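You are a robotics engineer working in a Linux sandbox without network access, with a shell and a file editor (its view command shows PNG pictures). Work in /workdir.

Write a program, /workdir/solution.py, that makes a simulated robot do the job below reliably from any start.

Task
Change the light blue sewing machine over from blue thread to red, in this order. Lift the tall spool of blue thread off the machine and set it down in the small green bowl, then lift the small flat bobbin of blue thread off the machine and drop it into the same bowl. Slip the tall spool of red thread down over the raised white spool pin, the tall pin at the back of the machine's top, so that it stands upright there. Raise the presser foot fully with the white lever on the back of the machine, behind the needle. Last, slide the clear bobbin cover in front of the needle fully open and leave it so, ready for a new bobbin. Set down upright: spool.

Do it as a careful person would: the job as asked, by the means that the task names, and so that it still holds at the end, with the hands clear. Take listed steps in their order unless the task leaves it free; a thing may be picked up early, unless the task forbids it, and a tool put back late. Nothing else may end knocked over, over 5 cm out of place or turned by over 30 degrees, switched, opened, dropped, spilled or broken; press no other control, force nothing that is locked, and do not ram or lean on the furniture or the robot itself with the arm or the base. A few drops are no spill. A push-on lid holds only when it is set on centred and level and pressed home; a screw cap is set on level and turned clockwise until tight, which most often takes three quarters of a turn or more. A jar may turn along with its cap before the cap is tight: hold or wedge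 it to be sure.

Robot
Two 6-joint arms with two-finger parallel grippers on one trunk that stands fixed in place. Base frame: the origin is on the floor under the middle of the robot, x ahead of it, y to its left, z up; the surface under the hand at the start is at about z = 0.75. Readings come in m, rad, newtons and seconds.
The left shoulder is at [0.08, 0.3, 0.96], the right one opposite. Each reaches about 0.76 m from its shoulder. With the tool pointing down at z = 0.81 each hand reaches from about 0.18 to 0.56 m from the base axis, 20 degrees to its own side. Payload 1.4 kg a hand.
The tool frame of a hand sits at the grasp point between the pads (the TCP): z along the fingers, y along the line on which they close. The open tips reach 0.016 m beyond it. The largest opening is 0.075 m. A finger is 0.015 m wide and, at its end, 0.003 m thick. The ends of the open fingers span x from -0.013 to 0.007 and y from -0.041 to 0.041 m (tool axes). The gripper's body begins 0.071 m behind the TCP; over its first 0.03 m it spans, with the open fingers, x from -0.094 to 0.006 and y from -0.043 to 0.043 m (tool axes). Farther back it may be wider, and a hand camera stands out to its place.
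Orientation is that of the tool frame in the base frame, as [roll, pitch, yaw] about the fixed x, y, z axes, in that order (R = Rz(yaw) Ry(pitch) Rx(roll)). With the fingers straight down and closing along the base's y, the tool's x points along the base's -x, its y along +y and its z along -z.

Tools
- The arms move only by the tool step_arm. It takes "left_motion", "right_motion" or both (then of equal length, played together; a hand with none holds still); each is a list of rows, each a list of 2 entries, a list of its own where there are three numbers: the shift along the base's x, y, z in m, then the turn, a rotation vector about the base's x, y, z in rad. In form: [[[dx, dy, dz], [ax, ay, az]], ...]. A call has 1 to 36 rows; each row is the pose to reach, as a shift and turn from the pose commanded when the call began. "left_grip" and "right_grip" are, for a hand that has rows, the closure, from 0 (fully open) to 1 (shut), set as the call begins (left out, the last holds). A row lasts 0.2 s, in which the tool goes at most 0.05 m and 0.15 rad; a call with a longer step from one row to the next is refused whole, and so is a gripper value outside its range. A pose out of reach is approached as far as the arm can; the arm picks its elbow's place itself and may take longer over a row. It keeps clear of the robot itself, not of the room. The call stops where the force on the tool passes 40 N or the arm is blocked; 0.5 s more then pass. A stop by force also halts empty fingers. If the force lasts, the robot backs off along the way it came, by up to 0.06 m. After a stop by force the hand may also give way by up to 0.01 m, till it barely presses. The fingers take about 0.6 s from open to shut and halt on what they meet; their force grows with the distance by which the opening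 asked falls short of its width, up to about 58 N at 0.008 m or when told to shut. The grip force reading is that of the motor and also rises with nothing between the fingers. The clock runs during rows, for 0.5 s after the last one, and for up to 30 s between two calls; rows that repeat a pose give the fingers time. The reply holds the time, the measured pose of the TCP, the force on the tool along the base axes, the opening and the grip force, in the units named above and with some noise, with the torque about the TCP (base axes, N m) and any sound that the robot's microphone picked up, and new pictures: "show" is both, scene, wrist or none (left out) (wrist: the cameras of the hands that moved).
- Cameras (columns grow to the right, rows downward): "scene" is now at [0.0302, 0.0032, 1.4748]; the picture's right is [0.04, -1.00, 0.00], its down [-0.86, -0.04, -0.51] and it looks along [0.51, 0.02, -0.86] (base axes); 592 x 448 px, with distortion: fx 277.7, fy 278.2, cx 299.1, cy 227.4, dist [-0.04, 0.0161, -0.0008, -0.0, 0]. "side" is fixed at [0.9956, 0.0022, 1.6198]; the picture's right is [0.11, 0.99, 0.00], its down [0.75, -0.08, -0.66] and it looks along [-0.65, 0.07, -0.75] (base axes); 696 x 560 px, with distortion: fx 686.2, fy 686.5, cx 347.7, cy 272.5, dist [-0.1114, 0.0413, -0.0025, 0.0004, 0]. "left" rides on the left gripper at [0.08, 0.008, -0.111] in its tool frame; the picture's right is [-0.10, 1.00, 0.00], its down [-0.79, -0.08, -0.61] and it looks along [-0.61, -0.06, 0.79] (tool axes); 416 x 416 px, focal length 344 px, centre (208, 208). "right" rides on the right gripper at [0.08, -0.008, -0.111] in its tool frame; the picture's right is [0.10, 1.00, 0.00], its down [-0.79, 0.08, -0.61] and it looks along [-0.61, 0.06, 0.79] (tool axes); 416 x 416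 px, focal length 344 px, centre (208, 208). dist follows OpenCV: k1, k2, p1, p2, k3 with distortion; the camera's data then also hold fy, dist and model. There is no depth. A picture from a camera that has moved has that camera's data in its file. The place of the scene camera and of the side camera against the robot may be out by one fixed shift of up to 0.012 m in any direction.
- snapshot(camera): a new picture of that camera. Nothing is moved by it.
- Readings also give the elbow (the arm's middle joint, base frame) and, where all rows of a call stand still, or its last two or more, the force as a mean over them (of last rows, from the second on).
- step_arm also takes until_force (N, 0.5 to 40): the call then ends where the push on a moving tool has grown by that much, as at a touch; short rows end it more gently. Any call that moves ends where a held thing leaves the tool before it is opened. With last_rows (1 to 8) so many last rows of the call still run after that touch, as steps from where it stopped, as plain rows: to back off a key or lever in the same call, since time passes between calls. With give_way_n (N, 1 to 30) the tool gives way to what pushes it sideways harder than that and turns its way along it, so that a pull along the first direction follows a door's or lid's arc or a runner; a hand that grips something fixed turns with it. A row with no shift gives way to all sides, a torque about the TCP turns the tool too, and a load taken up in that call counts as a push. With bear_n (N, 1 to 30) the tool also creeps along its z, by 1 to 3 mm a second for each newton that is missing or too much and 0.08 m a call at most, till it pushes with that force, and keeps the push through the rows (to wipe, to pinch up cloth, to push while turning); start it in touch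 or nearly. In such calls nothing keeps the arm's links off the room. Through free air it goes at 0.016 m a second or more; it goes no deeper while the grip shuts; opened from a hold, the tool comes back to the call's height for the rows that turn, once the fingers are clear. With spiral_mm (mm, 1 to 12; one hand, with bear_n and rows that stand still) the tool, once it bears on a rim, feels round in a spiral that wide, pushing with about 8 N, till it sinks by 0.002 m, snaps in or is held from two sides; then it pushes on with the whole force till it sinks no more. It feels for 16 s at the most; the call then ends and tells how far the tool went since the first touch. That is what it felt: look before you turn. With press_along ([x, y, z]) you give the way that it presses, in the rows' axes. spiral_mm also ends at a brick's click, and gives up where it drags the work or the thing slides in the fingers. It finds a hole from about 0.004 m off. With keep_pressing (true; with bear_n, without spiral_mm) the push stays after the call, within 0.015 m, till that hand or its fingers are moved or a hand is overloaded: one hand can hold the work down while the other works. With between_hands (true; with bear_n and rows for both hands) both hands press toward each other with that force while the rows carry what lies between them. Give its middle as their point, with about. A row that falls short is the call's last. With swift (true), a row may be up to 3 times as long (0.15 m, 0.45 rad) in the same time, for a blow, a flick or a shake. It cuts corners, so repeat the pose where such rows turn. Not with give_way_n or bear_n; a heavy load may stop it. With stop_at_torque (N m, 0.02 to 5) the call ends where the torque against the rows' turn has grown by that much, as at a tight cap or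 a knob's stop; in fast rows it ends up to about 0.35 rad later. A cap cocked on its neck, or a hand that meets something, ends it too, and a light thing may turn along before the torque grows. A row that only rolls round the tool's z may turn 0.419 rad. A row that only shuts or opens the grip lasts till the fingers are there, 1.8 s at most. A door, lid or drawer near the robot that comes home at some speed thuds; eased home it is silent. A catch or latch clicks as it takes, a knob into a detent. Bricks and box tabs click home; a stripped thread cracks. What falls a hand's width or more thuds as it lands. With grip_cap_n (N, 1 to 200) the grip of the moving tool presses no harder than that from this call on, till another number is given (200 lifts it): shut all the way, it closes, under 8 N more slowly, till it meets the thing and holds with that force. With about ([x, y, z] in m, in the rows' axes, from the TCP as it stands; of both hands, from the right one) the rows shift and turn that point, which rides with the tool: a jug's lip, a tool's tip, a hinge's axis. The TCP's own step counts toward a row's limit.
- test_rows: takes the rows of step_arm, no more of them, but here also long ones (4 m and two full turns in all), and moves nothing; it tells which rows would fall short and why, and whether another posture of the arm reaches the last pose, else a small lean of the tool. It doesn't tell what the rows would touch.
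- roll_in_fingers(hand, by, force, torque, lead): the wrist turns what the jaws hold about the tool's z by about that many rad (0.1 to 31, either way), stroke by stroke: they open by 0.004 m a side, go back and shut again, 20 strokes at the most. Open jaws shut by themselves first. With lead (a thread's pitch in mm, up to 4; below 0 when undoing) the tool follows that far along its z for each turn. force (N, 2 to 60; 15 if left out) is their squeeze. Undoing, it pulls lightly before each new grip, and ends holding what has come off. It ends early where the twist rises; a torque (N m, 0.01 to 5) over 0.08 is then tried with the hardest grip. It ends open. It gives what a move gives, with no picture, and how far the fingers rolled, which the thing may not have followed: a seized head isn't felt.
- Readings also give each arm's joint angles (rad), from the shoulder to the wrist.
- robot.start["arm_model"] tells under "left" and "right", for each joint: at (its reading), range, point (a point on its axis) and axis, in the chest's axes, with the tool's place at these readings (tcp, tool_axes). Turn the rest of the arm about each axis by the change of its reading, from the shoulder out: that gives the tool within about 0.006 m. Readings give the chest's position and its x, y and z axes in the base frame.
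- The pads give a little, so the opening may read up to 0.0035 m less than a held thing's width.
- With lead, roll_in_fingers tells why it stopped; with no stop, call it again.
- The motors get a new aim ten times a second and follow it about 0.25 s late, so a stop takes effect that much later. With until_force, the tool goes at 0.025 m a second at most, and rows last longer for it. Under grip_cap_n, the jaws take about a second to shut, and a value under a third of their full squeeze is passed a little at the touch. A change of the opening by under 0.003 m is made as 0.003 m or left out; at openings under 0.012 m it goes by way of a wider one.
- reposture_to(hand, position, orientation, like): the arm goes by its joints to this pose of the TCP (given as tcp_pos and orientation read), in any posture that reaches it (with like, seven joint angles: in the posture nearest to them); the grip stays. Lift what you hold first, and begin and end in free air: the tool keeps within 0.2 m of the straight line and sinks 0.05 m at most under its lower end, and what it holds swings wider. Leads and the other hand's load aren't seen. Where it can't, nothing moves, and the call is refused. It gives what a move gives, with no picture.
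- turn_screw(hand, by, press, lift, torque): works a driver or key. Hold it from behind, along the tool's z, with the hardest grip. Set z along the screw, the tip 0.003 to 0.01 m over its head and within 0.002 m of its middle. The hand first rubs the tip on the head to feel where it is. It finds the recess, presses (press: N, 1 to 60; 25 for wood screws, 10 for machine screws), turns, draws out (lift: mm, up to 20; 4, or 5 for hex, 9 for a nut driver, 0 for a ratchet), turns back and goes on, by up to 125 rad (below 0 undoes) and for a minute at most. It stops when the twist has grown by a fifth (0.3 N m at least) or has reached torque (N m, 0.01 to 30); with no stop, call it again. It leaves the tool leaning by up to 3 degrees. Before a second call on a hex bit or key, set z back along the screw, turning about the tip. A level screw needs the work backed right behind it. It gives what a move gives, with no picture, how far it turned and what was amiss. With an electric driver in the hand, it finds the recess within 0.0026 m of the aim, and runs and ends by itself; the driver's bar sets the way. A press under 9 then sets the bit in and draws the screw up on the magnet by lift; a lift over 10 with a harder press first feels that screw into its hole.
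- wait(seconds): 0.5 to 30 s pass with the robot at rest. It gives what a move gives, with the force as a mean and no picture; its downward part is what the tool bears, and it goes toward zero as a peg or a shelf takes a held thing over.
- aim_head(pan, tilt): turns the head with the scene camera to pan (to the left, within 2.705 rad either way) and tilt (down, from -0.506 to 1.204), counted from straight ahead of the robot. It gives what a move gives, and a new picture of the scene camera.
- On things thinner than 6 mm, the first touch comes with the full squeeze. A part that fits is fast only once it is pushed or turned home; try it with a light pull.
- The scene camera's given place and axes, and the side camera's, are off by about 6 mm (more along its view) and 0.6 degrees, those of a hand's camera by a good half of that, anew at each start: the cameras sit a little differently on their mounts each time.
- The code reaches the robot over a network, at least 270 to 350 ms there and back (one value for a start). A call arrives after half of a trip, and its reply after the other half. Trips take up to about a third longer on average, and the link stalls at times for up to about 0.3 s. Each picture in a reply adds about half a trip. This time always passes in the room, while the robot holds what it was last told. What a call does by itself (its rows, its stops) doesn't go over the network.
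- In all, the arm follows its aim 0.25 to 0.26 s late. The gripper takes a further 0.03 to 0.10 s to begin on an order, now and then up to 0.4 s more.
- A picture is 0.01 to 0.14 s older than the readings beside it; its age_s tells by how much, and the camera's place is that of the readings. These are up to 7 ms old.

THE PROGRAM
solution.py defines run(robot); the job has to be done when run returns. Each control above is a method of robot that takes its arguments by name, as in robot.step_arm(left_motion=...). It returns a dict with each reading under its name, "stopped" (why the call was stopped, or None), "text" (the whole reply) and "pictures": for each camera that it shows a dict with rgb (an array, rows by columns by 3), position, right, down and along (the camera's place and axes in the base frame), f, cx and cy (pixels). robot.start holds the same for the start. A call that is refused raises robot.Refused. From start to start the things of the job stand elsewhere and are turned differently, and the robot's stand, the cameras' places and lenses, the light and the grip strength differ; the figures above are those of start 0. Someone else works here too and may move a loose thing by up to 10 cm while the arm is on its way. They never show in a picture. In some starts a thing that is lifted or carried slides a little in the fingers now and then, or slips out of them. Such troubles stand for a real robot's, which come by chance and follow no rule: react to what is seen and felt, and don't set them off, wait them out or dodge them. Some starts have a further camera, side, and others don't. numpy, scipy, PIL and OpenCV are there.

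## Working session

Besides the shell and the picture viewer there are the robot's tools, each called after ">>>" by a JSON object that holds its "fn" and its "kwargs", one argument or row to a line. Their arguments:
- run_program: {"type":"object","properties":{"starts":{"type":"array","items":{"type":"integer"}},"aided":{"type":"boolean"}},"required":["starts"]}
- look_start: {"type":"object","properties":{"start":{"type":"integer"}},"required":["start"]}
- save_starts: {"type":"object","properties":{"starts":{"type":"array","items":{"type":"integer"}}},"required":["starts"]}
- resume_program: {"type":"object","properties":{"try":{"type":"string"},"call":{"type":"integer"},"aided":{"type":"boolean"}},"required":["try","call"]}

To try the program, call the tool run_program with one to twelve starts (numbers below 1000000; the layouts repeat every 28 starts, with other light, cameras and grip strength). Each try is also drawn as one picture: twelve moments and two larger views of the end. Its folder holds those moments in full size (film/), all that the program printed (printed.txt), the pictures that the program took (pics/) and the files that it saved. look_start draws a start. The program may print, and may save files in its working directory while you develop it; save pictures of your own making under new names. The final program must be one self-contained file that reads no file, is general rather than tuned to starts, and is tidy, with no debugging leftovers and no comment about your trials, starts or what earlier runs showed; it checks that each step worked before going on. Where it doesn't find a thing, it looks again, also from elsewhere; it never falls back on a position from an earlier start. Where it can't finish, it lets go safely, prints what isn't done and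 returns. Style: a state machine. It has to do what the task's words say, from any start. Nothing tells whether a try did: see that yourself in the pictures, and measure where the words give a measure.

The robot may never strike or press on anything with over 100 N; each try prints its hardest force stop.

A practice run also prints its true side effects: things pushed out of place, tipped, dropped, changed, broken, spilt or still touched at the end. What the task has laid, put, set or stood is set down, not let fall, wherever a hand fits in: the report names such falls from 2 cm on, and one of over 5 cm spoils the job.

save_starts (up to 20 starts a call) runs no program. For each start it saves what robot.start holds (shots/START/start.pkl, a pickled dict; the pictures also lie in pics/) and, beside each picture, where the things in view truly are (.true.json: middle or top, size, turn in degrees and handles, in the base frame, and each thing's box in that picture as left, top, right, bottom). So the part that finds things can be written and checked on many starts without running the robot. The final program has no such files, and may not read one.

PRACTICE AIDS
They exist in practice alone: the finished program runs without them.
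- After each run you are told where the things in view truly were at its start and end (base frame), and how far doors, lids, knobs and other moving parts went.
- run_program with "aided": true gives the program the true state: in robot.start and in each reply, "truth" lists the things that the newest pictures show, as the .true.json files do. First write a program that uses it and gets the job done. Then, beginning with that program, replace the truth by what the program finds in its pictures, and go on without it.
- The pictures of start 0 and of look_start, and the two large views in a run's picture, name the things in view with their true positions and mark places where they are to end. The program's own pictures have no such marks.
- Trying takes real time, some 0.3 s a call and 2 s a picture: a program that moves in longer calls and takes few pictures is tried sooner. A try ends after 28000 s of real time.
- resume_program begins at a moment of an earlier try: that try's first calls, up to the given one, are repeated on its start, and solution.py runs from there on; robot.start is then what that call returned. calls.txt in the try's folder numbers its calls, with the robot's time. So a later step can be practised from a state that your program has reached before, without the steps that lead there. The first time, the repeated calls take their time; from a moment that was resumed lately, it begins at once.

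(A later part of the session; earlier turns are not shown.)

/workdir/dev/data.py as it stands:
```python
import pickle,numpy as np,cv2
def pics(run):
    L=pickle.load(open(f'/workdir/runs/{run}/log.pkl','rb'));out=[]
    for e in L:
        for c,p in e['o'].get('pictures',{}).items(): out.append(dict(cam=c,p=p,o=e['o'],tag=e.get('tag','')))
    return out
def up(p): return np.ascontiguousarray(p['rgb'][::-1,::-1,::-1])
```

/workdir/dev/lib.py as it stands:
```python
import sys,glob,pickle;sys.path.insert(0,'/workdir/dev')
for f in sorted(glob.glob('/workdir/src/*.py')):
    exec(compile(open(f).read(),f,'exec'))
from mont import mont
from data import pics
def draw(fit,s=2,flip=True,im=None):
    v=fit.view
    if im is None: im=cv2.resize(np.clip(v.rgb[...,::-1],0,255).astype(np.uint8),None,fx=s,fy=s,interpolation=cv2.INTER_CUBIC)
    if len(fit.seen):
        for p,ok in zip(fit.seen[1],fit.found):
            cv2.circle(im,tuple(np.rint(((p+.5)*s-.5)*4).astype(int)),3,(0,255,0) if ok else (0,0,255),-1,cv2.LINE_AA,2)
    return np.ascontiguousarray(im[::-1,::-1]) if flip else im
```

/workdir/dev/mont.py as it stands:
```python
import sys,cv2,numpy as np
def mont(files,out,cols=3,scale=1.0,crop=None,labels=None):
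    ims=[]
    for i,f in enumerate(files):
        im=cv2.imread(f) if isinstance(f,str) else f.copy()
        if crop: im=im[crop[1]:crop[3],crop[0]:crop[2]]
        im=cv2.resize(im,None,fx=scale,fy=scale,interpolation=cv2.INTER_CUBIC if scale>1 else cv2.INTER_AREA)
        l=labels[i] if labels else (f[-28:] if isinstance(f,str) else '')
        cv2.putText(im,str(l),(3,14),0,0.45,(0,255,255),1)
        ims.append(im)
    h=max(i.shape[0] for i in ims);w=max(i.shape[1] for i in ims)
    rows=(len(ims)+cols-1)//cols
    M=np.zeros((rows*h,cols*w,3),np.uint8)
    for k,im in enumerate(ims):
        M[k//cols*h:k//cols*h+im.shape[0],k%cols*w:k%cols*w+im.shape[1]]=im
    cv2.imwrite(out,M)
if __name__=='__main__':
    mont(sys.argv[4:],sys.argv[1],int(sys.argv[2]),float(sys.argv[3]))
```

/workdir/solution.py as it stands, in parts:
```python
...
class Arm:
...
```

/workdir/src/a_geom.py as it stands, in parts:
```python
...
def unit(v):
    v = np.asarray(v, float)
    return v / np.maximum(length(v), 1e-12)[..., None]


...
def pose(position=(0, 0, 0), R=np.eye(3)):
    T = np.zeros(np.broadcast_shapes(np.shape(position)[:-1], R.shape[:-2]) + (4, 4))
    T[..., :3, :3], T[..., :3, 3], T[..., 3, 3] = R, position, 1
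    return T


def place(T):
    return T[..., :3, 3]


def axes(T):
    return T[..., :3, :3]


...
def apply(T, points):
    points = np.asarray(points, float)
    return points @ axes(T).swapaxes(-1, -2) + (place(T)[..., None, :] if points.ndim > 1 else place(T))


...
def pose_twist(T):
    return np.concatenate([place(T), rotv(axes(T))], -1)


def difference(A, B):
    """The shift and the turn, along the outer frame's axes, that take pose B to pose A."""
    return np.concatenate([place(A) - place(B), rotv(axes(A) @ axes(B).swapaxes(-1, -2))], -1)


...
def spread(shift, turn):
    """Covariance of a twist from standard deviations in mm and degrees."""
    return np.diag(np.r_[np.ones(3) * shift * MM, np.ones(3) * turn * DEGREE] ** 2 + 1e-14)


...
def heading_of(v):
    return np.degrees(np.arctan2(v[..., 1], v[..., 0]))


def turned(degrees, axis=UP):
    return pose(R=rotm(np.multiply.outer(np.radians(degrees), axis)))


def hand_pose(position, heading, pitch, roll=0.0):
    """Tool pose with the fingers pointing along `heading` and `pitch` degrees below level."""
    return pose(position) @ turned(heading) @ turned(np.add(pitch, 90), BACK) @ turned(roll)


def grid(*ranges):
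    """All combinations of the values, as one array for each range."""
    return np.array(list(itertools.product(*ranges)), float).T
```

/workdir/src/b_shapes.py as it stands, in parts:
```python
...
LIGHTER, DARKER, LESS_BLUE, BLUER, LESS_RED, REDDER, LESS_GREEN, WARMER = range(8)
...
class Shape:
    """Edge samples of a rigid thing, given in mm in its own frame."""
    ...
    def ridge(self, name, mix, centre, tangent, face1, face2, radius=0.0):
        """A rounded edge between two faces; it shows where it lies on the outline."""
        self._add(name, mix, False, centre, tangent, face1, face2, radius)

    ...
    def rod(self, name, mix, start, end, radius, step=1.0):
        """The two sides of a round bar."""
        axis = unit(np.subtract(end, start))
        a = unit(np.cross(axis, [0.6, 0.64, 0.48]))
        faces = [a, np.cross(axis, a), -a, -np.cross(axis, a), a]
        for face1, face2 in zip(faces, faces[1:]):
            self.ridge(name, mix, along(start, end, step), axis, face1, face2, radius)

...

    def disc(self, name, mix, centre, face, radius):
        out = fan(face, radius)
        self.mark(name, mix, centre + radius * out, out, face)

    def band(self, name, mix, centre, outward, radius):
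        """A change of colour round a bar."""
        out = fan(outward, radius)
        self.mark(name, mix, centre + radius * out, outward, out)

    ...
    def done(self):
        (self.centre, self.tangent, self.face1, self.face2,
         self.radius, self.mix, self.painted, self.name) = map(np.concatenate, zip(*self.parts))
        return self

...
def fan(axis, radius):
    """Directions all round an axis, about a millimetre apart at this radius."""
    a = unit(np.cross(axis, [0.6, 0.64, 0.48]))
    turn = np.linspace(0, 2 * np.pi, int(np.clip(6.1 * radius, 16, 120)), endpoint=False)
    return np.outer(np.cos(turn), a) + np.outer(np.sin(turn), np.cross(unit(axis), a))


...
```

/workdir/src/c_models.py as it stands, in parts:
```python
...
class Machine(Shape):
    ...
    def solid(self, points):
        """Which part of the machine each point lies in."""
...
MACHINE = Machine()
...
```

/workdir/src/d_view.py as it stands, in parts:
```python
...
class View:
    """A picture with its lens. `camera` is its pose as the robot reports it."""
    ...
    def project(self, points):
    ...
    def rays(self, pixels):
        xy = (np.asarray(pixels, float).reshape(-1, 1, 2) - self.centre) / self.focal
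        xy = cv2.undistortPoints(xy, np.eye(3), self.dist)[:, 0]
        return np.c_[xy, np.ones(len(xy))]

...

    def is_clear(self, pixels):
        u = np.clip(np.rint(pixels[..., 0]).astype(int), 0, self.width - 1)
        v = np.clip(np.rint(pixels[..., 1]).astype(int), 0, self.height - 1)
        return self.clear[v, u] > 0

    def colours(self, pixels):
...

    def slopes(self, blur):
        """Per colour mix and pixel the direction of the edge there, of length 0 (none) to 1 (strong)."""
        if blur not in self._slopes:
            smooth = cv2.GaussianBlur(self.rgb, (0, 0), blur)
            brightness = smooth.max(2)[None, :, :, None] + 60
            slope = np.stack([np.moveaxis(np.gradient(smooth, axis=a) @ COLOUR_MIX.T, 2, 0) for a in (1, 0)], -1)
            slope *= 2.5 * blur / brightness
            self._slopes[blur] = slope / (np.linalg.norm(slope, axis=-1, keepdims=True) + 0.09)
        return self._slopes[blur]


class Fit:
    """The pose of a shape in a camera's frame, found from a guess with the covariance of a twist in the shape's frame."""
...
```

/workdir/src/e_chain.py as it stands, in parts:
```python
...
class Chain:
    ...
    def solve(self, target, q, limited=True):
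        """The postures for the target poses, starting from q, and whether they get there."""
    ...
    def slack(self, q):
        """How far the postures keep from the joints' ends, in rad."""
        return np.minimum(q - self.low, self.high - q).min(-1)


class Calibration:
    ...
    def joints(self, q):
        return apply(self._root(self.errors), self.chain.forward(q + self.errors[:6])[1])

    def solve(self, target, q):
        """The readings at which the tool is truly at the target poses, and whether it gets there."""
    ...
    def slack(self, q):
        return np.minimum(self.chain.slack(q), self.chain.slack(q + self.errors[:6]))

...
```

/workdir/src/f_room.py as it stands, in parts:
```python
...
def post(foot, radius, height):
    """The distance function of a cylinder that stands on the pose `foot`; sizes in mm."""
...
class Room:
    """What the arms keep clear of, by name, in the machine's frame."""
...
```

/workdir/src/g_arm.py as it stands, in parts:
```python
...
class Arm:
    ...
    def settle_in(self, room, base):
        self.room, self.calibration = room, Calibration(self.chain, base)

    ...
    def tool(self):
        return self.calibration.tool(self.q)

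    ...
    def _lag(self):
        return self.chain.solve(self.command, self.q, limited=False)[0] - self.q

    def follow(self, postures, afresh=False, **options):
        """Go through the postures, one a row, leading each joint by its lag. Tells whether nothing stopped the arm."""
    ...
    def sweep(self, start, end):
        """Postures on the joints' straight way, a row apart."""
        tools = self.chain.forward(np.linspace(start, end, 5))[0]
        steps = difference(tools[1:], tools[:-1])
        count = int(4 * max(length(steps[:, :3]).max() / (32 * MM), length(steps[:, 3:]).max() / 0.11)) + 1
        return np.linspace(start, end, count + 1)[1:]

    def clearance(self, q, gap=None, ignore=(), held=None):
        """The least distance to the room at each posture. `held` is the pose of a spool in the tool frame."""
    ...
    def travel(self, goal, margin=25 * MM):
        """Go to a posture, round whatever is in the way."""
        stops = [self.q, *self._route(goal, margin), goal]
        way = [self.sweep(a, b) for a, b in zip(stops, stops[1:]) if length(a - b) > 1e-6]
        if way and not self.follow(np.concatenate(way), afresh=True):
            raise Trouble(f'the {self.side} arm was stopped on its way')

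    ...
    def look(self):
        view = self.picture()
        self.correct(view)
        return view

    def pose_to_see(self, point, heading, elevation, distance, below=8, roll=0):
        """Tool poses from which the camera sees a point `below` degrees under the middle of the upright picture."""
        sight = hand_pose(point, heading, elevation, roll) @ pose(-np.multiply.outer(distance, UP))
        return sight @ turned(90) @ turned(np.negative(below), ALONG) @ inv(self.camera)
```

View /tmp/m.png

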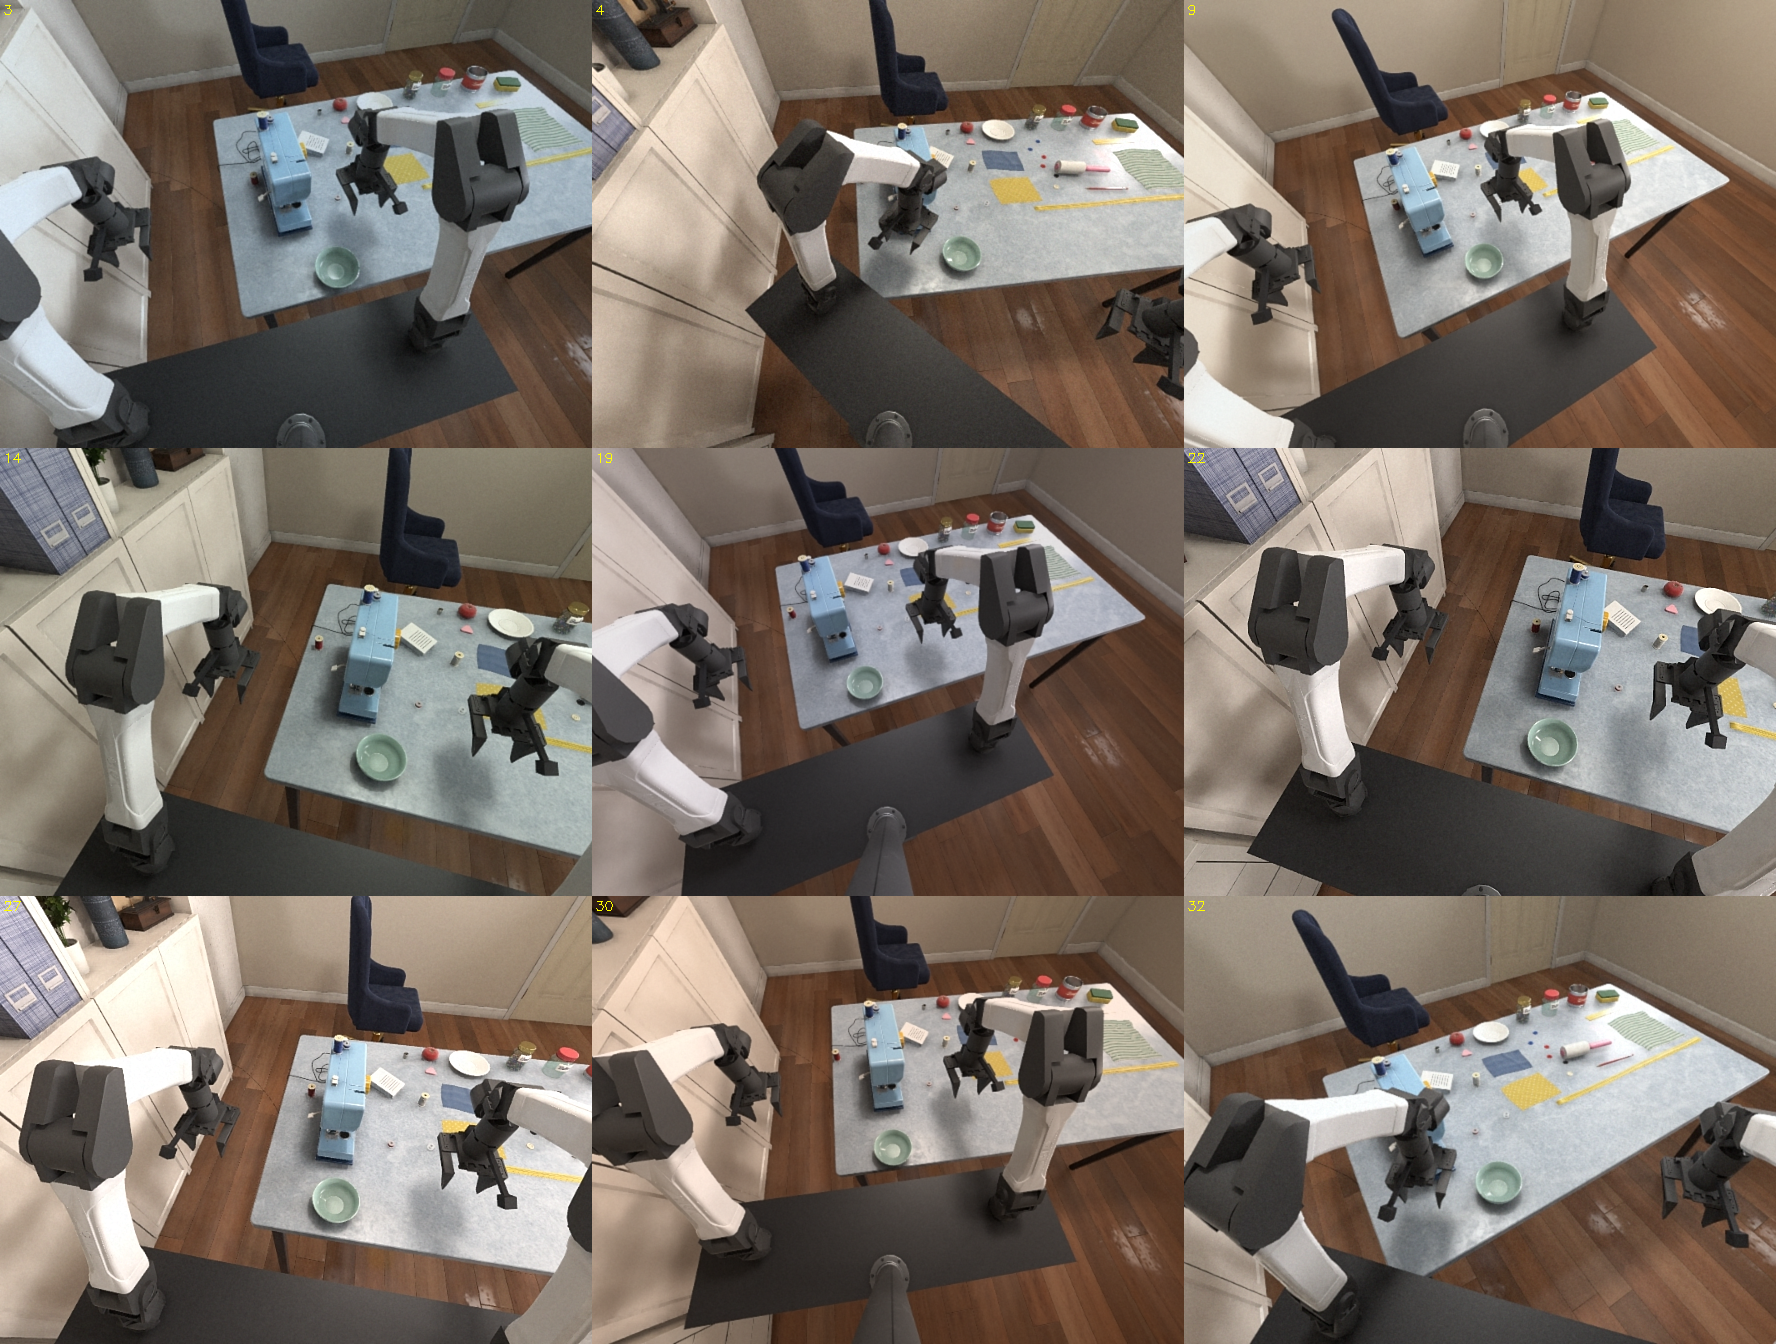

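```bash
cd /workdir && python - <<'E'
s=open('src/b_shapes.py').read()
s=s.replace('''    def disc(self''','''    def lathe(self, name, mix, profile):
        """A body of revolution about z; the profile of (radius, z) runs from the bottom round to the top."""
        ways = unit(np.diff(profile, axis=0))
        for (radius, z), before, after in zip(profile[1:], ways, ways[1:]):
            out = fan(UP, radius)
            self.ridge(name, mix, radius * out + z * UP, np.cross(UP, out),
                       before[1] * out - before[0] * UP, after[1] * out - after[0] * UP)

    def disc(self''')
open('src/b_shapes.py','w').write(s)
s=open('src/c_models.py').read()
s+='''def bowl_shape():
    shape = Shape()
    shape.lathe('wall', LESS_GREEN, np.array(BOWL_OUTSIDE, float))
    return shape.done()


def spool_shape(mix):
    shape = Shape()
    shape.rod('side', mix, 4 * UP, 40 * UP, 12.3)
    shape.band('flange', LIGHTER, 41.6 * UP, UP, 12.3)
    shape.band('flange', LIGHTER, 2.4 * UP, -UP, 12.3)
    return shape.done()


BOWL_OUTSIDE = [(28, 4), (40, 9), (49, 17), (55, 27), (58.5, 38), (59.3, 44.5), (58, 46), (55, 46)]


'''
open('src/c_models.py','w').write(s)
s=open('src/d_view.py').read()
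s=s.replace('''    def slopes(self''','''    def tint(self, name):
        """How well each pixel has this colour, from 0 to 1."""
        smooth = cv2.GaussianBlur(self.rgb, (0, 0), 0.7)
        logs = np.log(smooth + 10)
        greys = logs[np.ptp(logs, axis=2) < 0.2]
        r, g, b = np.moveaxis(logs - np.median(greys - greys.mean(1, keepdims=True), 0), 2, 0)
        ramp = lambda value, start, end: np.clip((value - start) / (end - start), 0, 1)
        return {'light blue': ramp(b - r, .1, .22) * ramp(b - r, .6, .45) * ramp(smooth[..., 2], 70, 100),
                'green': ramp(g - (r + b) / 2, .04, .08) * ramp(b - r, -.25, -.12) * ramp(g - b, -.04, .02),
                'red': ramp(r - g, .35, .6) * ramp(g - b, .28, .16),
                'blue': ramp(b - r, .3, .5) * ramp(b - g, .18, .3)}[name]

    def at(self, image, pixels):
        u = np.clip(np.rint(pixels[..., 0]).astype(int), 0, self.width - 1)
        v = np.clip(np.rint(pixels[..., 1]).astype(int), 0, self.height - 1)
        return image[v, u]

    def slopes(self''')
s=s.replace('''    def is_clear(self, pixels):
        u = np.clip(np.rint(pixels[..., 0]).astype(int), 0, self.width - 1)
        v = np.clip(np.rint(pixels[..., 1]).astype(int), 0, self.height - 1)
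        return self.clear[v, u] > 0
''','''    def is_clear(self, pixels):
        return self.at(self.clear, pixels) > 0
''')
open('src/d_view.py','w').write(s)
E
cat > src/h_find.py <<'E'
# ---------------------------------------------------------------- finding things

TABLE_HEIGHT = 0.75


def find_machine(view):
    """The machine's pose in the base frame from a picture of the scene camera, or None."""
    inside = grid(range(-205, 60, 26), (-72, -30, 12), (55, 140, 175, 230)).T * MM
    inside = inside[MACHINE.solid(inside) == MACHINE.IN_BODY]
    tint = view.tint('light blue') * view.clear
    x, y, yaw = grid(np.arange(0.3, 0.95, 0.02), np.arange(-0.6, 0.7, 0.02), range(0, 360, 15))
    guesses = pose(np.c_[x, y, np.full(len(x), TABLE_HEIGHT)]) @ turned(yaw)
    scores = np.concatenate([view.at(tint, view.project(apply(inv(view.camera) @ some, inside))).mean(1)
                             for some in np.array_split(guesses, 20)])
    fits = []
    for _ in range(4):
        best = scores.argmax()
        fits.append(Fit(view, MACHINE, inv(view.camera) @ guesses[best], spread([15, 12, 7], [0.6, 0.6, 5])))
        scores[np.abs((yaw - yaw[best] + 180) % 360 - 180) < 20] = 0
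    fit = max(fits, key=lambda fit: fit.count * fit.share)
    return view.camera @ fit.pose if fit.count > 30 and fit.share > 0.55 else None


E
cd dev && cat > /tmp/t.py <<'E'
from lib import *
import json,time
np.set_printoptions(linewidth=200,suppress=True,precision=1)
sc=np.r_[[1e3]*3,[57.3]*3];ims=[];E=[]
F0=Fit;log=[]
import lib
class F2(F0):
    def __init__(s,*a,**k): F0.__init__(s,*a,**k);log.append(s)
lib.Fit=F2
for s in range(40):
    st=pickle.load(open(f'/workdir/shots/{s}/start.pkl','rb'))
    v=View(st['pictures']['scene']);th=json.load(open(f'/workdir/shots/{s}/pics/000_scene.true.json'))['things']
    t=[t for t in th if t['name']=='spool pin seat'][0];yaw=45 if s%28==4 else 0
    M=pose([*t['top'][:2],.75])@turned(yaw);log.clear();t0=time.time()
    G=find_machine(v)
    e=None if G is None else pose_twist(inv(M)@G)*sc
    if e is not None:E.append(e)
    print(s,e,[(f.count,round(f.share,2)) for f in log],round(time.time()-t0,1))
    if s in(3,9,14,19,27,30): ims.append(np.dstack([v.tint('light blue'),v.tint('green'),v.tint('red')]).__mul__(255).astype(np.uint8))
print(np.median(E,0),np.std(E,0))
mont(ims,'/tmp/m.png',3,1,labels=(3,9,14,19,27,30))
E
python < /tmp/t.py
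```

```text
0 [-3.7  1.3  4.6  0.2  0.1  0. ] [(51, 0.59), (101, 0.91), (20, 0.22), (30, 0.24)] 2.3
1 [ 0.1 -6.9  6.  -0.1  0.  -0.2] [(44, 0.5), (75, 0.69), (22, 0.23), (26, 0.18)] 2.2
2 [-7.   2.   4.   0.2  0.1  0.4] [(112, 0.79), (79, 0.65), (24, 0.21), (36, 0.25)] 2.7
3 [ 3.4  5.3 -1.7 -0.5 -0.1  1.1] [(88, 0.77), (57, 0.63), (34, 0.23), (23, 0.25)] 2.6
4 None [(14, 0.19), (19, 0.21), (18, 0.12), (9, 0.11)] 2.3
5 [ 15.5 -13.4   2.   -0.3  -0.1  -0.3] [(114, 0.83), (81, 0.71), (17, 0.15), (42, 0.33)] 2.6
6 [10.1 -5.8 -2.3 -0.2 -0.1 -0.5] [(36, 0.59), (79, 0.83), (17, 0.23), (21, 0.15)] 1.9
7 [-3.9 -8.3  0.   0.3  0.  -0.1] [(82, 0.7), (124, 0.87), (29, 0.17), (26, 0.16)] 2.6
8 [-3.5 -3.  10.7  0.   0.1 -0.1] [(87, 0.79), (62, 0.7), (21, 0.2), (37, 0.26)] 2.2
9 [ 3.8 -4.6  4.3  0.2  0.   0.2] [(114, 0.8), (83, 0.69), (38, 0.24), (21, 0.15)] 1.5
10 [-5.5 -5.2 -1.6 -0.2  0.   0.3] [(131, 0.83), (80, 0.66), (38, 0.22), (29, 0.32)] 1.7
11 [-5.3 -7.7  1.2 -0.6  0.   0.2] [(102, 0.81), (58, 0.72), (32, 0.21), (19, 0.22)] 1.6
12 [ 3.2 -3.6  1.6  0.1  0.   0. ] [(83, 0.72), (104, 0.71), (25, 0.14), (15, 0.09)] 1.5
13 [ 12.9 -12.4   7.3  -0.1   0.2   0.1] [(94, 0.81), (124, 0.83), (74, 0.45), (27, 0.17)] 1.3
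14 [ 15.4 -10.1  11.7   0.    0.   -0.6] [(80, 0.6), (127, 0.73), (36, 0.26), (28, 0.18)] 2.2
15 [ 5.6  4.1  1.8  0.5  0.  -0.3] [(106, 0.8), (79, 0.68), (38, 0.32), (19, 0.23)] 1.7
16 [-2.3  2.8  3.8  0.1  0.   0.2] [(77, 0.86), (51, 0.71), (20, 0.26), (33, 0.29)] 1.4
17 [ 7.9  2.4  6.2  0.5 -0.  -0.1] [(126, 0.86), (79, 0.66), (33, 0.2), (23, 0.16)] 2.0
18 [-4.   6.3  7.7 -0.1  0.1  0. ] [(104, 0.9), (66, 0.73), (28, 0.2), (38, 0.25)] 2.6
19 [ 2.8 10.5  7.9  0.1 -0.1  0.6] [(89, 0.83), (117, 0.84), (24, 0.19), (30, 0.23)] 2.4
20 [ 5.   3.7  8.4  0.3 -0.1  0.2] [(76, 0.66), (115, 0.82), (20, 0.14), (32, 0.21)] 2.7
21 [-6.4 -1.6  6.3 -0.1  0.   0.4] [(43, 0.57), (80, 0.75), (32, 0.2), (13, 0.16)] 2.5
22 [ 4.1 -0.8 -4.5  0.1 -0.2 -0.3] [(71, 0.7), (112, 0.85), (37, 0.26), (18, 0.18)] 1.8
23 [ 5.1 -9.5 12.8  0.5 -0.2 -0.5] [(93, 0.64), (135, 0.8), (32, 0.23), (24, 0.18)] 3.0
24 [ 0.3  9.8 -3.3  0.1  0.   0.3] [(107, 0.86), (76, 0.77), (22, 0.15), (31, 0.19)] 2.3
25 [ 5.   0.   4.1 -0.1 -0.  -0.2] [(50, 0.51), (88, 0.73), (22, 0.24), (44, 0.27)] 1.2
26 [ -4.6 -10.6   2.8  -0.    0.1  -0.7] [(79, 0.83), (45, 0.67), (13, 0.16), (32, 0.29)] 1.6
27 [-2.4  1.9  2.6  0.4  0.1  0.3] [(80, 0.66), (109, 0.77), (28, 0.29), (24, 0.15)] 1.7
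28 [-2.5  2.1  6.1  0.   0.1 -0.3] [(44, 0.52), (20, 0.17), (83, 0.86), (48, 0.57)] 1.4
29 [ 4.7 -5.1  2.  -0.1  0.  -0.5] [(54, 0.68), (79, 0.83), (18, 0.2), (35, 0.26)] 1.5
30 [ 4.5 -6.2  4.4 -0.2 -0.  -0.9] [(102, 0.92), (59, 0.75), (37, 0.24), (23, 0.16)] 2.1
31 [ 1.2 10.4  3.2  0.3 -0.1  0.2] [(98, 0.82), (63, 0.69), (20, 0.22), (31, 0.28)] 2.3
32 None [(17, 0.17), (22, 0.17), (32, 0.18), (18, 0.11)] 2.3
33 [-8.5 -1.3 12.2 -0.3 -0.1 -0.2] [(100, 0.83), (67, 0.69), (30, 0.25), (38, 0.32)] 2.3
34 [11.1  2.5  1.4 -0.1 -0.2  0.6] [(67, 0.67), (95, 0.8), (25, 0.3), (42, 0.29)] 2.3
35 [-6.4  2.3  7.4 -0.3  0.1  1. ] [(94, 0.79), (124, 0.82), (121, 0.81), (29, 0.18)] 2.3
36 [ 5.9  3.3 11.1  0.4  0.1  0.2] [(129, 0.78), (81, 0.59), (39, 0.23), (24, 0.16)] 2.3
37 [ -0.5 -17.    6.6   0.2   0.2  -0.8] [(85, 0.75), (55, 0.6), (18, 0.2), (24, 0.19)] 1.5
38 [-4.   5.8  3.  -0.1 -0.   0.6] [(52, 0.64), (104, 0.8), (26, 0.19), (41, 0.28)] 1.7
39 [-5.8 -6.4 -0.3 -0.1 -0.   0.1] [(93, 0.81), (61, 0.71), (3, 0.04), (35, 0.27)] 2.3
[ 0.8 -1.1  4.   0.   0.   0. ] [6.3 6.7 4.3 0.3 0.1 0.5]
```

View /tmp/m.png

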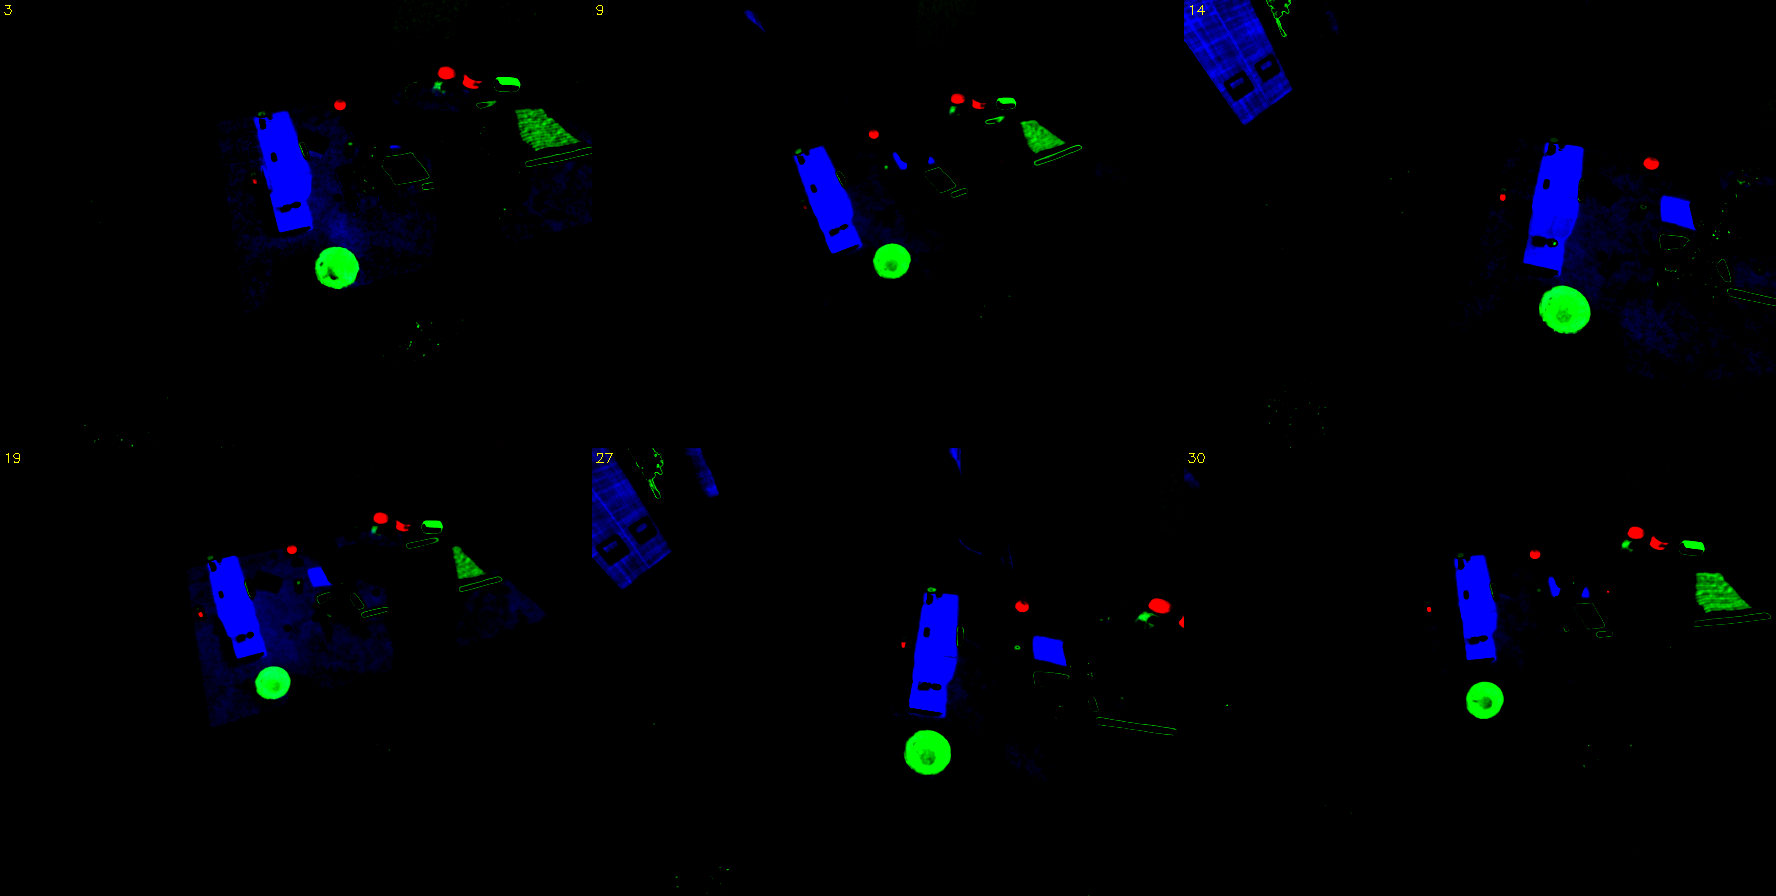

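```bash
cd /workdir/dev && cat > /tmp/t.py <<'E'
from lib import *
np.set_printoptions(linewidth=200,suppress=True,precision=3)
def on(s,M,px,z):
    v=View(pickle.load(open(f'/workdir/shots/{s}/start.pkl','rb'))['pictures']['scene']);C=inv(M)@v.camera
    r=v.rays(px)@axes(C).T;return place(C)+r*((z-C[2,3])/r[:,2:])
print(on(14,pose([.7,.017,.75]),[(170,322),(272,94),(225,200)],-.75))
print(on(14,pose([.7,.017,.75]),[(327,137),(266,327),(590,395),(590,172)],0))
print(on(27,pose([.7,.017,.75]),[(172,265),(245,102)],-.75))
print(on(4,pose([.554,.436,.75])@turned(45),[(765-592,160),(765-592,340)],-.75))
for z in(.2,.3,.4): print(on(14,pose([.7,.017,.75]),[(0,160),(150,62),(218,22)],z))
E
python < /tmp/t.py
```

```text
[[-0.22   0.784 -0.75 ]
 [ 2.147  0.975 -0.75 ]
 [ 0.654  0.848 -0.75 ]]
[[ 0.436  0.155  0.   ]
 [-0.395  0.153  0.   ]
 [-0.374 -0.581  0.   ]
 [ 0.462 -0.85  -0.   ]]
[[ 0.1    0.903 -0.75 ]
 [ 2.057  1.018 -0.75 ]]
[[ 1.147  1.005 -0.75 ]
 [-0.338  0.768 -0.75 ]]
[[-0.191  1.003  0.2  ]
 [ 0.504  0.943  0.2  ]
 [ 1.041  0.868  0.2  ]]
[[-0.278  0.817  0.3  ]
 [ 0.288  0.768  0.3  ]
 [ 0.725  0.707  0.3  ]]
[[-0.365  0.632  0.4  ]
 [ 0.071  0.594  0.4  ]
 [ 0.409  0.547  0.4  ]]
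```

```bash
cd /workdir && cat > dev/hook.py <<'E'


# ================= development only =================
import pickle, time, traceback
np.set_printoptions(linewidth=200, suppress=True, precision=1)
SC = np.r_[[1e3] * 3, [57.3] * 3]
LOG = []; FITS = []; VIEWS = []
class Logged:
    def __init__(s, r): s._r = r; s.start = r.start; s.Refused = r.Refused; LOG.append(dict(name='start', kw={}, o=r.start))
    def __getattr__(s, n):
        def call(**kw):
            o = getattr(s._r, n)(**kw); LOG.append(dict(name=n, kw=kw, o=o))
            if o.get('stopped'): print('  #%d stopped:' % (len(LOG) - 1), o['stopped'])
            return o
        return call
_fit_init = Fit.__init__
def _fit(s, *a, **k):
    _fit_init(s, *a, **k)
    FITS.append(dict(call=len(LOG) - 1, names=sorted(set(map(str, s.shape.name))), guess=s.guess, pose=s.pose, info=s.information, count=s.count, share=s.share,
                     pixels=s.seen[1] if len(s.seen) else np.zeros((0, 2)), found=s.found, camera=s.view.camera, cov=s.covariance, size=s.view.width))
Fit.__init__ = _fit
_correct = Arm.correct
def _corr(s, view, *a, **k):
    before = s.tool; g = _correct(s, view, *a, **k); f = FITS[-1]
    print('  #%d %s fit %d %.2f' % (len(LOG) - 1, s.side, f['count'], f['share']), 'ok' if g else 'BAD', 'moved', difference(s.tool, before) * SC, 'at', place(s.tool) * 1e3,
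          'h%.0f p%.0f' % (heading_of(s.tool[:3, 2]), -np.degrees(np.arcsin(s.tool[2, 2]))))
    VIEWS.append(dict(call=len(LOG) - 1, side=s.side, camera=view.camera, tool=s.tool, q=s.q, good=g, fit=len(FITS) - 1, clear=view.clear.copy(), gap=s.gap, mount=s.camera))
    return g
Arm.correct = _corr
_run = run
def run(robot):
    try: _run(Logged(robot))
    except Exception: traceback.print_exc()
    finally: pickle.dump(dict(log=LOG, fits=FITS, views=VIEWS), open('log.pkl', 'wb'))
E
cat > build.sh <<'E'
#!/bin/bash
# build.sh [dev files...] : solution.py from src/ plus the given development files
cd /workdir; cat src/*.py "$@" > solution.py; python -c "import ast;ast.parse(open('solution.py').read())"; wc -l solution.py
E
chmod +x build.sh
cat > dev/x0.py <<'E'
def park(arm):
    side = 1 if arm.side == 'left' else -1
    q = arm.chain.solve(hand_pose((0.28, 0.3 * side, 1.05), 0, 50), arm.chain.rest)[0]
    arm.follow(arm.sweep(arm.q, q), afresh=True)

def calibrate(arm):
    middle = mm(-80, -30, 140)
    shoulder = arm.calibration.joints(arm.q)[1]
    natural = heading_of(middle - shoulder)
    aside = np.sign(natural + (1 if arm.side == 'right' else -1) * 20)
    for swing, elevation, distance, roll, margin in ((5, 28, 420, 0, 90), (35, 18, 340, 12, 55), (-10, 35, 340, -12, 45), (15, 8, 300, 0, 40)):
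        dh, de, dd = grid(range(-40, 41, 10), range(-15, 31, 7), range(-60, 121, 30))
        tools = arm.pose_to_see(middle, natural + aside * swing + dh, elevation + de, (distance + dd) * MM, 6, roll)
        q, ok = arm.calibration.solve(tools, arm.q)
        cost = np.where(ok & (arm.calibration.slack(q) > 0.15), (dh / 15) ** 2 + (de / 10) ** 2 + (dd / 50) ** 2, np.inf)
        for i in np.argsort(cost)[:200]:
            if np.isfinite(cost[i]) and arm.clearance(q[i], ignore=('plate', 'mast')) > margin * MM and arm.clearance(q[i]) > 30 * MM: break
        else: print('no view'); continue
        print('view', dh[i], de[i], dd[i])
        arm.travel(q[i], 30 * MM); arm.look()
    print(arm.side, 'offsets', np.degrees(arm.calibration.errors[:6]), arm.calibration.errors[6:12] * SC, arm.calibration.errors[12:] * SC)

def setup(robot):
    arms = [Arm(robot, s) for s in ('left', 'right')]
    for a in arms: park(a)
    view = View(robot.snapshot(camera='scene')['pictures']['scene'])
    M = find_machine(view); print('machine', pose_twist(M) * SC)
    room = Room(inv(M))
    for a in arms: a.settle_in(room, inv(M))
    return arms, room

def visit(arm, xyz, heading, pitch, margin=15, look=True):
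    T = hand_pose(mm(*xyz), heading, pitch)
    q, ok = arm.calibration.solve(T, arm.q); c = arm.clearance(q) / MM
    if not ok or c < margin: print('skip', xyz, heading, pitch, ok, round(c)); return
    arm.travel(q)
    print('   miss', difference(arm.tool, T) * SC, 'lag', arm._lag() * 1e3)
    if look: return arm.look()
E
cat > dev/x1.py <<'E'
def run(robot):
    (L, R), room = setup(robot)
    room.solids['spool'] = post(PIN, 13, 44)
    calibrate(L)
    for w in (((-80, 80, 300), -45, 42), ((-30, 35, 300), -45, 40), ((-20, 30, 290), -60, 30), ((-25, 30, 270), -45, 15), ((-35, 15, 305), -20, 40), ((-10, 50, 275), -70, 20),
              ((-80, 30, 330), -30, 55), ((-149, 95, 140), -80, 38), ((-175, 70, 150), -50, 42), ((-185, 65, 150), -20, 42), ((-150, 85, 170), -70, 60), ((-60, 150, 70), -25, 45), ((-200, 200, 250), -20, 50)):
        visit(L, *w)
    L.travel(L.chain.solve(hand_pose((0.28, 0.3, 1.05), 0, 50), L.chain.rest)[0])
    calibrate(R)
    for w in (((-50, -100, 300), 45, 42), ((-5, -60, 290), 45, 35), ((-15, -50, 300), 20, 45), ((10, -70, 275), 65, 25), ((-20, -70, 330), 45, 55),
              ((-150, -125, 100), 80, 50), ((-150, -115, 85), 85, 40), ((-175, -120, 100), 45, 55), ((-160, -135, 130), 70, 75), ((-235, -100, 100), 10, 45)):
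        visit(R, *w)
E
./build.sh dev/x0.py dev/x1.py dev/hook.py
```

```text
1092 solution.py
```

>>> {"fn": "run_program", "kwargs": {
  "starts": [26],
  "aided": true
}}

```text
start 26: the program ran to its end; ended at 89 s after 38 calls; force stops 0; side effects: none; picture: runs/007_start26/film.png
truly, at the start (base frame, m): thread spool middle [0.65, -0.083, 1.008], turned 0.0 degrees; small bowl middle [0.316, -0.128, 0.773], turned -114.0 degrees; wound bobbin middle [0.67, -0.106, 0.996], turned 0.0 degrees; thread spool middle [0.673, 0.024, 0.772], turned 31.0 degrees; spool pin seat top [0.65, -0.083, 0.986], turned 0.0 degrees; presser foot lever middle [0.501, -0.041, 0.885], turned to -0.0 degrees (shut 0.0, open 55.0); bobbin cover middle [0.503, -0.141, 0.816], slid to 0.0 (shut 0.0, open 0.034); wound bobbin middle [0.535, -0.28, 0.756], turned 0.0 degrees; empty bobbin middle [0.545, -0.4, 0.756], turned 0.0 degrees; stitch dial middle [0.574, -0.17, 0.947], turned to 40.0 degrees (shut 0.0, open 280.0); presser foot middle [0.5, -0.088, 0.843], slid to -0.0 (shut 0.0, open 0.008); sewing machine middle [0.573, -0.113, 0.875], turned 0.0 degrees; dotted cotton patch middle [0.602, -0.536, 0.751], its own corners [[0.539, -0.624, 0.751], [0.667, -0.618, 0.751], [0.662, -0.451, 0.751], [0.535, -0.458, 0.752]], 100% lying open; power switch middle [0.713, -0.141, 0.853], slid to -0.0 (shut 0.0, open 0.01); thread spool middle [0.725, -0.39, 0.772], turned 0.0 degrees; pedal plug middle [0.718, -0.135, 0.809], turned 90.0 degrees
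truly, at the end (base frame, m): thread spool middle [0.65, -0.083, 1.008], turned 0.0 degrees; small bowl middle [0.316, -0.128, 0.773], turned -114.0 degrees; wound bobbin middle [0.67, -0.106, 0.996], turned 0.0 degrees; thread spool middle [0.673, 0.024, 0.772], turned 31.0 degrees; spool pin seat top [0.65, -0.083, 0.986], turned 0.0 degrees; presser foot lever middle [0.501, -0.041, 0.885], turned to -0.0 degrees (shut 0.0, open 55.0); bobbin cover middle [0.503, -0.141, 0.816], slid to 0.0 (shut 0.0, open 0.034); needle bar middle [0.502, -0.101, 0.873], slid to 0.0002 (shut 0.0, open 0.022); presser foot middle [0.5, -0.088, 0.843], slid to -0.0 (shut 0.0, open 0.008); wound bobbin middle [0.535, -0.28, 0.756], turned 0.0 degrees; stitch dial middle [0.574, -0.17, 0.947], turned to 40.0 degrees (shut 0.0, open 280.0); sewing machine middle [0.573, -0.113, 0.875], turned 0.0 degrees; accessory drawer middle [0.615, -0.135, 0.767], slid to 0.0 (shut 0.0, open 0.06); reverse lever middle [0.655, -0.163, 0.851], slid to -0.0 (shut 0.0, open 0.012); empty bobbin middle [0.545, -0.4, 0.756], turned 0.0 degrees; power switch middle [0.713, -0.141, 0.853], slid to -0.0 (shut 0.0, open 0.01)
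truly, parts that move: presser foot lever turns from 0 (shut) to 55 (open) degrees: -0 at the start, -0 to -0 on the way, -0 at the end; bobbin cover slides from 0 (shut) to 34 (open) mm: 0 at the start, 0 to 0 on the way, 0 at the end; stitch dial turns from 0 (shut) to 280 (open) degrees: 40 at the start, 40 to 40 on the way, 40 at the end; presser foot slides from 0 (shut) to 8 (open) mm: -0 at the start, -0 to -0 on the way, -0 at the end; power switch slides from 0 (shut) to 10 (open) mm: -0 at the start, -0 to -0 on the way, -0 at the end; handwheel turns from 0 (shut) to 360 (open) degrees: -0 at the start, -0 to -0 on the way, -0 at the end; winder spindle turns from 0 (shut) to 360 (open) degrees: -0 at the start, -0 to -0 on the way, -0 at the end; needle bar slides from 0 (shut) to 22 (open) mm: 0.3 at the start, 0.2 to 0.4 on the way, 0.2 at the end
   5.6]
  #13 left fit 77 0.97 ok moved [-0.8 -1.  -0.5 -0.1  0.2 -0.1] at [-26.5  29.4 272.4] h-45 p15
skip (-35, 15, 305) -20 40 False -6
skip (-10, 50, 275) -70 20 False 17
skip (-80, 30, 330) -30 55 False 13
   miss [-1.6  0.4 -1.8 -0.2  0.4  0. ] lag [  7.1  13.1 -18.7   0.9  10.3   1.1]
  #15 left fit 294 0.78 ok moved [ 0.2 -0.6  0.9  0.1 -0.1  0. ] at [-150.5   94.5  139.3] h-80 p38
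skip (-175, 70, 150) -50 42 True 14
skip (-185, 65, 150) -20 42 True 1
   miss [-3.7  1.9 -6.1  0.5  1.3 -0.1] lag [  7.1   6.5 -17.8  -5.   10.1   5.6]
  #17 left fit 3 0.01 BAD moved [0. 0. 0. 0. 0. 0.] at [-151.3   85.4  157.4] h-72 p61
   miss [-7.7  3.1 -9.   0.6  1.5 -0. ] lag [ -6.   13.9 -16.9  -9.1   5.5   5. ]
  #19 left fit 60 1.00 ok moved [-0.4 -0.9  1.2 -0.2  0.  -0.1] at [-66.8 151.8  64. ] h-25 p46
   miss [ 0.4  1.2 -0.1 -0.  -0.5  0.3] lag [ 7.3 -5.2 -3.6 18.5  0.9  4.2]
  #21 left fit 172 0.94 ok moved [-0.3 -0.7  0.2 -0.2 -0.  -0.2] at [-200.5  199.9  250.1] h-20 p49
view 0.0 -1.0 0.0
  #24 right fit 274 0.85 ok moved [-8.8 -5.2  5.6  1.7 -0.9 -3.4] at [-309.7 -141.5  283.4] h24 p57
view 0.0 -1.0 0.0
  #26 right fit 389 0.89 ok moved [-2.  -2.9  1.5  0.5 -0.2 -0.4] at [-186.  -192.9  212.1] h65 p47
view 0.0 -1.0 30.0
  #28 right fit 177 0.80 ok moved [-0.4  2.3  0.2 -0.3 -0.  -0.1] at [-264.3  -59.7  278.4] h-4 p65
view 0.0 -1.0 30.0
  #30 right fit 310 0.89 ok moved [ 0.2 -1.3  0.4 -0.1  0.1  0.4] at [-233.4 -142.2  176.7] h36 p39
right offsets [-0.6  0.6  0.4 -1.9 -0.4  3. ] [ -6.3 -10.2   3.3  -0.4  -0.5  -0.4] [ 0.3  0.3 -1.4  0.  -0.2  0. ]
   miss [-0.5  2.5  1.3 -0.1  0.   0.1] lag [ 0.4  7.1  6.2 -4.9  0.8  3.4]
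  #32 right fit 209 0.89 ok moved [-0.6  0.7  0.3  0.   0.2 -0.1] at [-51.  -96.8 301.5] h45 p42
skip (-5, -60, 290) 45 35 False 19
skip (-15, -50, 300) 20 45 False -36
skip (10, -70, 275) 65 25 False -34
skip (-20, -70, 330) 45 55 False -29
   miss [-0.1 -2.2 -0.5  0.   0.1 -0.2] lag [11.1 11.1  8.6 -7.1  5.9  7.7]
  #34 right fit 238 0.82 ok moved [ 0.9  0.8  0.3 -0.  -0.1  0.2] at [-149.4 -126.4   99.5] h80 p50
   miss [ 0.4 -1.2 -2.2 -0.1  0.2 -0.1] lag [-3.9  5.7  0.3 -4.6 -6.8 -4.2]
  #36 right fit 191 0.72 ok moved [ 0.3 -0.4  0.3 -0.1 -0.1 -0.1] at [-149.2 -116.7   83.2] h85 p40
skip (-175, -120, 100) 45 55 True -10
skip (-160, -135, 130) 70 75 True -17
   miss [-2.5 -0.2 -3.2 -0.2  0.5  0.2] lag [ 4.5  7.6  3.8 -4.9  6.4  7.1]
  #38 right fit 214 0.83 ok moved [-2.2  0.4  0.4  0.2  0.   0.1] at [-239.8  -99.7   97.2] h10 p46
```

```bash
cd /workdir/dev && head -24 ../runs/007_start26/printed.txt && cat > show.py <<'E'
from lib import *
import os
def load(run):
    d=sorted(glob.glob(f'/workdir/runs/{int(run):03d}_*'))[0];return pickle.load(open(d+'/log.pkl','rb'))
def picture(D,call):
    o=D['log'][call]['o'];return list(o['pictures'].items())[0]
def overlay(D,call,s=1.5,fits=True):
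    c,p=picture(D,call);im=cv2.resize(p['rgb'][...,::-1],None,fx=s,fy=s,interpolation=cv2.INTER_CUBIC)
    for f in D['fits'] if fits else ():
        if f['call']==call and f['size']==p['rgb'].shape[1]:
            for px,ok in zip(f['pixels'],f['found']): cv2.circle(im,tuple(np.rint(((px+.5)*s-.5)*4).astype(int)),3,(0,255,0) if ok else (0,0,255),-1,cv2.LINE_AA,2)
    return np.ascontiguousarray(im[::-1,::-1]) if c in('left','right') else im
if __name__=='__main__':
    D=load(sys.argv[1]);calls=[i for i,e in enumerate(D['log']) if i and e['o'].get('pictures')]
    a=sys.argv[2] if len(sys.argv)>2 else ':'
    if ':' in a:
        lo,hi=a.split(':');calls=[c for c in calls if int(lo or 0)<=c<=int(hi or 1e9)]
    else: calls=list(map(int,a.split(',')))
    s=float(sys.argv[3]) if len(sys.argv)>3 else 1
    print(calls)
    mont([overlay(D,c,s*(416/picture(D,c)[1]['rgb'].shape[1]),len(sys.argv)<5) for c in calls],'/tmp/m.png',max(1,min(len(calls),int(1700/416/s))),1,labels=calls)
E
python show.py 7 3:36
```

```text
machine [645.3 -93.8 753.1  -0.    0.   -0.7]
view 0.0 -1.0 0.0
  #5 left fit 263 0.91 ok moved [-10.5 -21.1  17.2  -3.8  -5.6  -1.1] at [-271.4  132.9  295.3] h-44 p52
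view 0.0 -1.0 0.0
  #7 left fit 385 0.88 ok moved [-0.8 -0.2 -1.4  0.3  0.2 -0.1] at [-132.1  165.6  206.9] h-66 p48
view 0.0 -8.0 30.0
  #9 left fit 270 0.84 ok moved [-1.1 -0.6  0.5  0.   0.1 -0.2] at [-263.9   80.3  254.3] h-42 p58
view 0.0 -1.0 0.0
  #11 left fit 347 0.83 ok moved [ 0.7  0.5  0.5 -0.   0.  -0. ] at [-176.4  113.2  167.3] h-55 p39
left offsets [ 0.5  0.3 -0.3 -6.9 -0.3 -0.4] [-1.6 -5.4  1.8  0.1  0.1 -0.1] [ 0.5 -0.4  0.1  0.1  0.1  0. ]
skip (-80, 80, 300) -45 42 False 3
skip (-30, 35, 300) -45 40 False -7
skip (-20, 30, 290) -60 30 False -3
   miss [-1.2  0.8  1.5  0.4  0.8 -0.1] lag [  6.9   9.9  13.9 -31.3   7.9   5.6]
  #13 left fit 77 0.97 ok moved [-0.8 -1.  -0.5 -0.1  0.2 -0.1] at [-26.5  29.4 272.4] h-45 p15
skip (-35, 15, 305) -20 40 False -6
skip (-10, 50, 275) -70 20 False 17
skip (-80, 30, 330) -30 55 False 13
   miss [-1.6  0.4 -1.8 -0.2  0.4  0. ] lag [  7.1  13.1 -18.7   0.9  10.3   1.1]
  #15 left fit 294 0.78 ok moved [ 0.2 -0.6  0.9  0.1 -0.1  0. ] at [-150.5   94.5  139.3] h-80 p38
skip (-175, 70, 150) -50 42 True 14
skip (-185, 65, 150) -20 42 True 1
   miss [-3.7  1.9 -6.1  0.5  1.3 -0.1] lag [  7.1   6.5 -17.8  -5.   10.1   5.6]
  #17 left fit 3 0.01 BAD moved [0. 0. 0. 0. 0. 0.] at [-151.3   85.4  157.4] h-72 p61
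[3, 5, 7, 9, 11, 13, 15, 17, 19, 21, 24, 26, 28, 30, 32, 34, 36]
```

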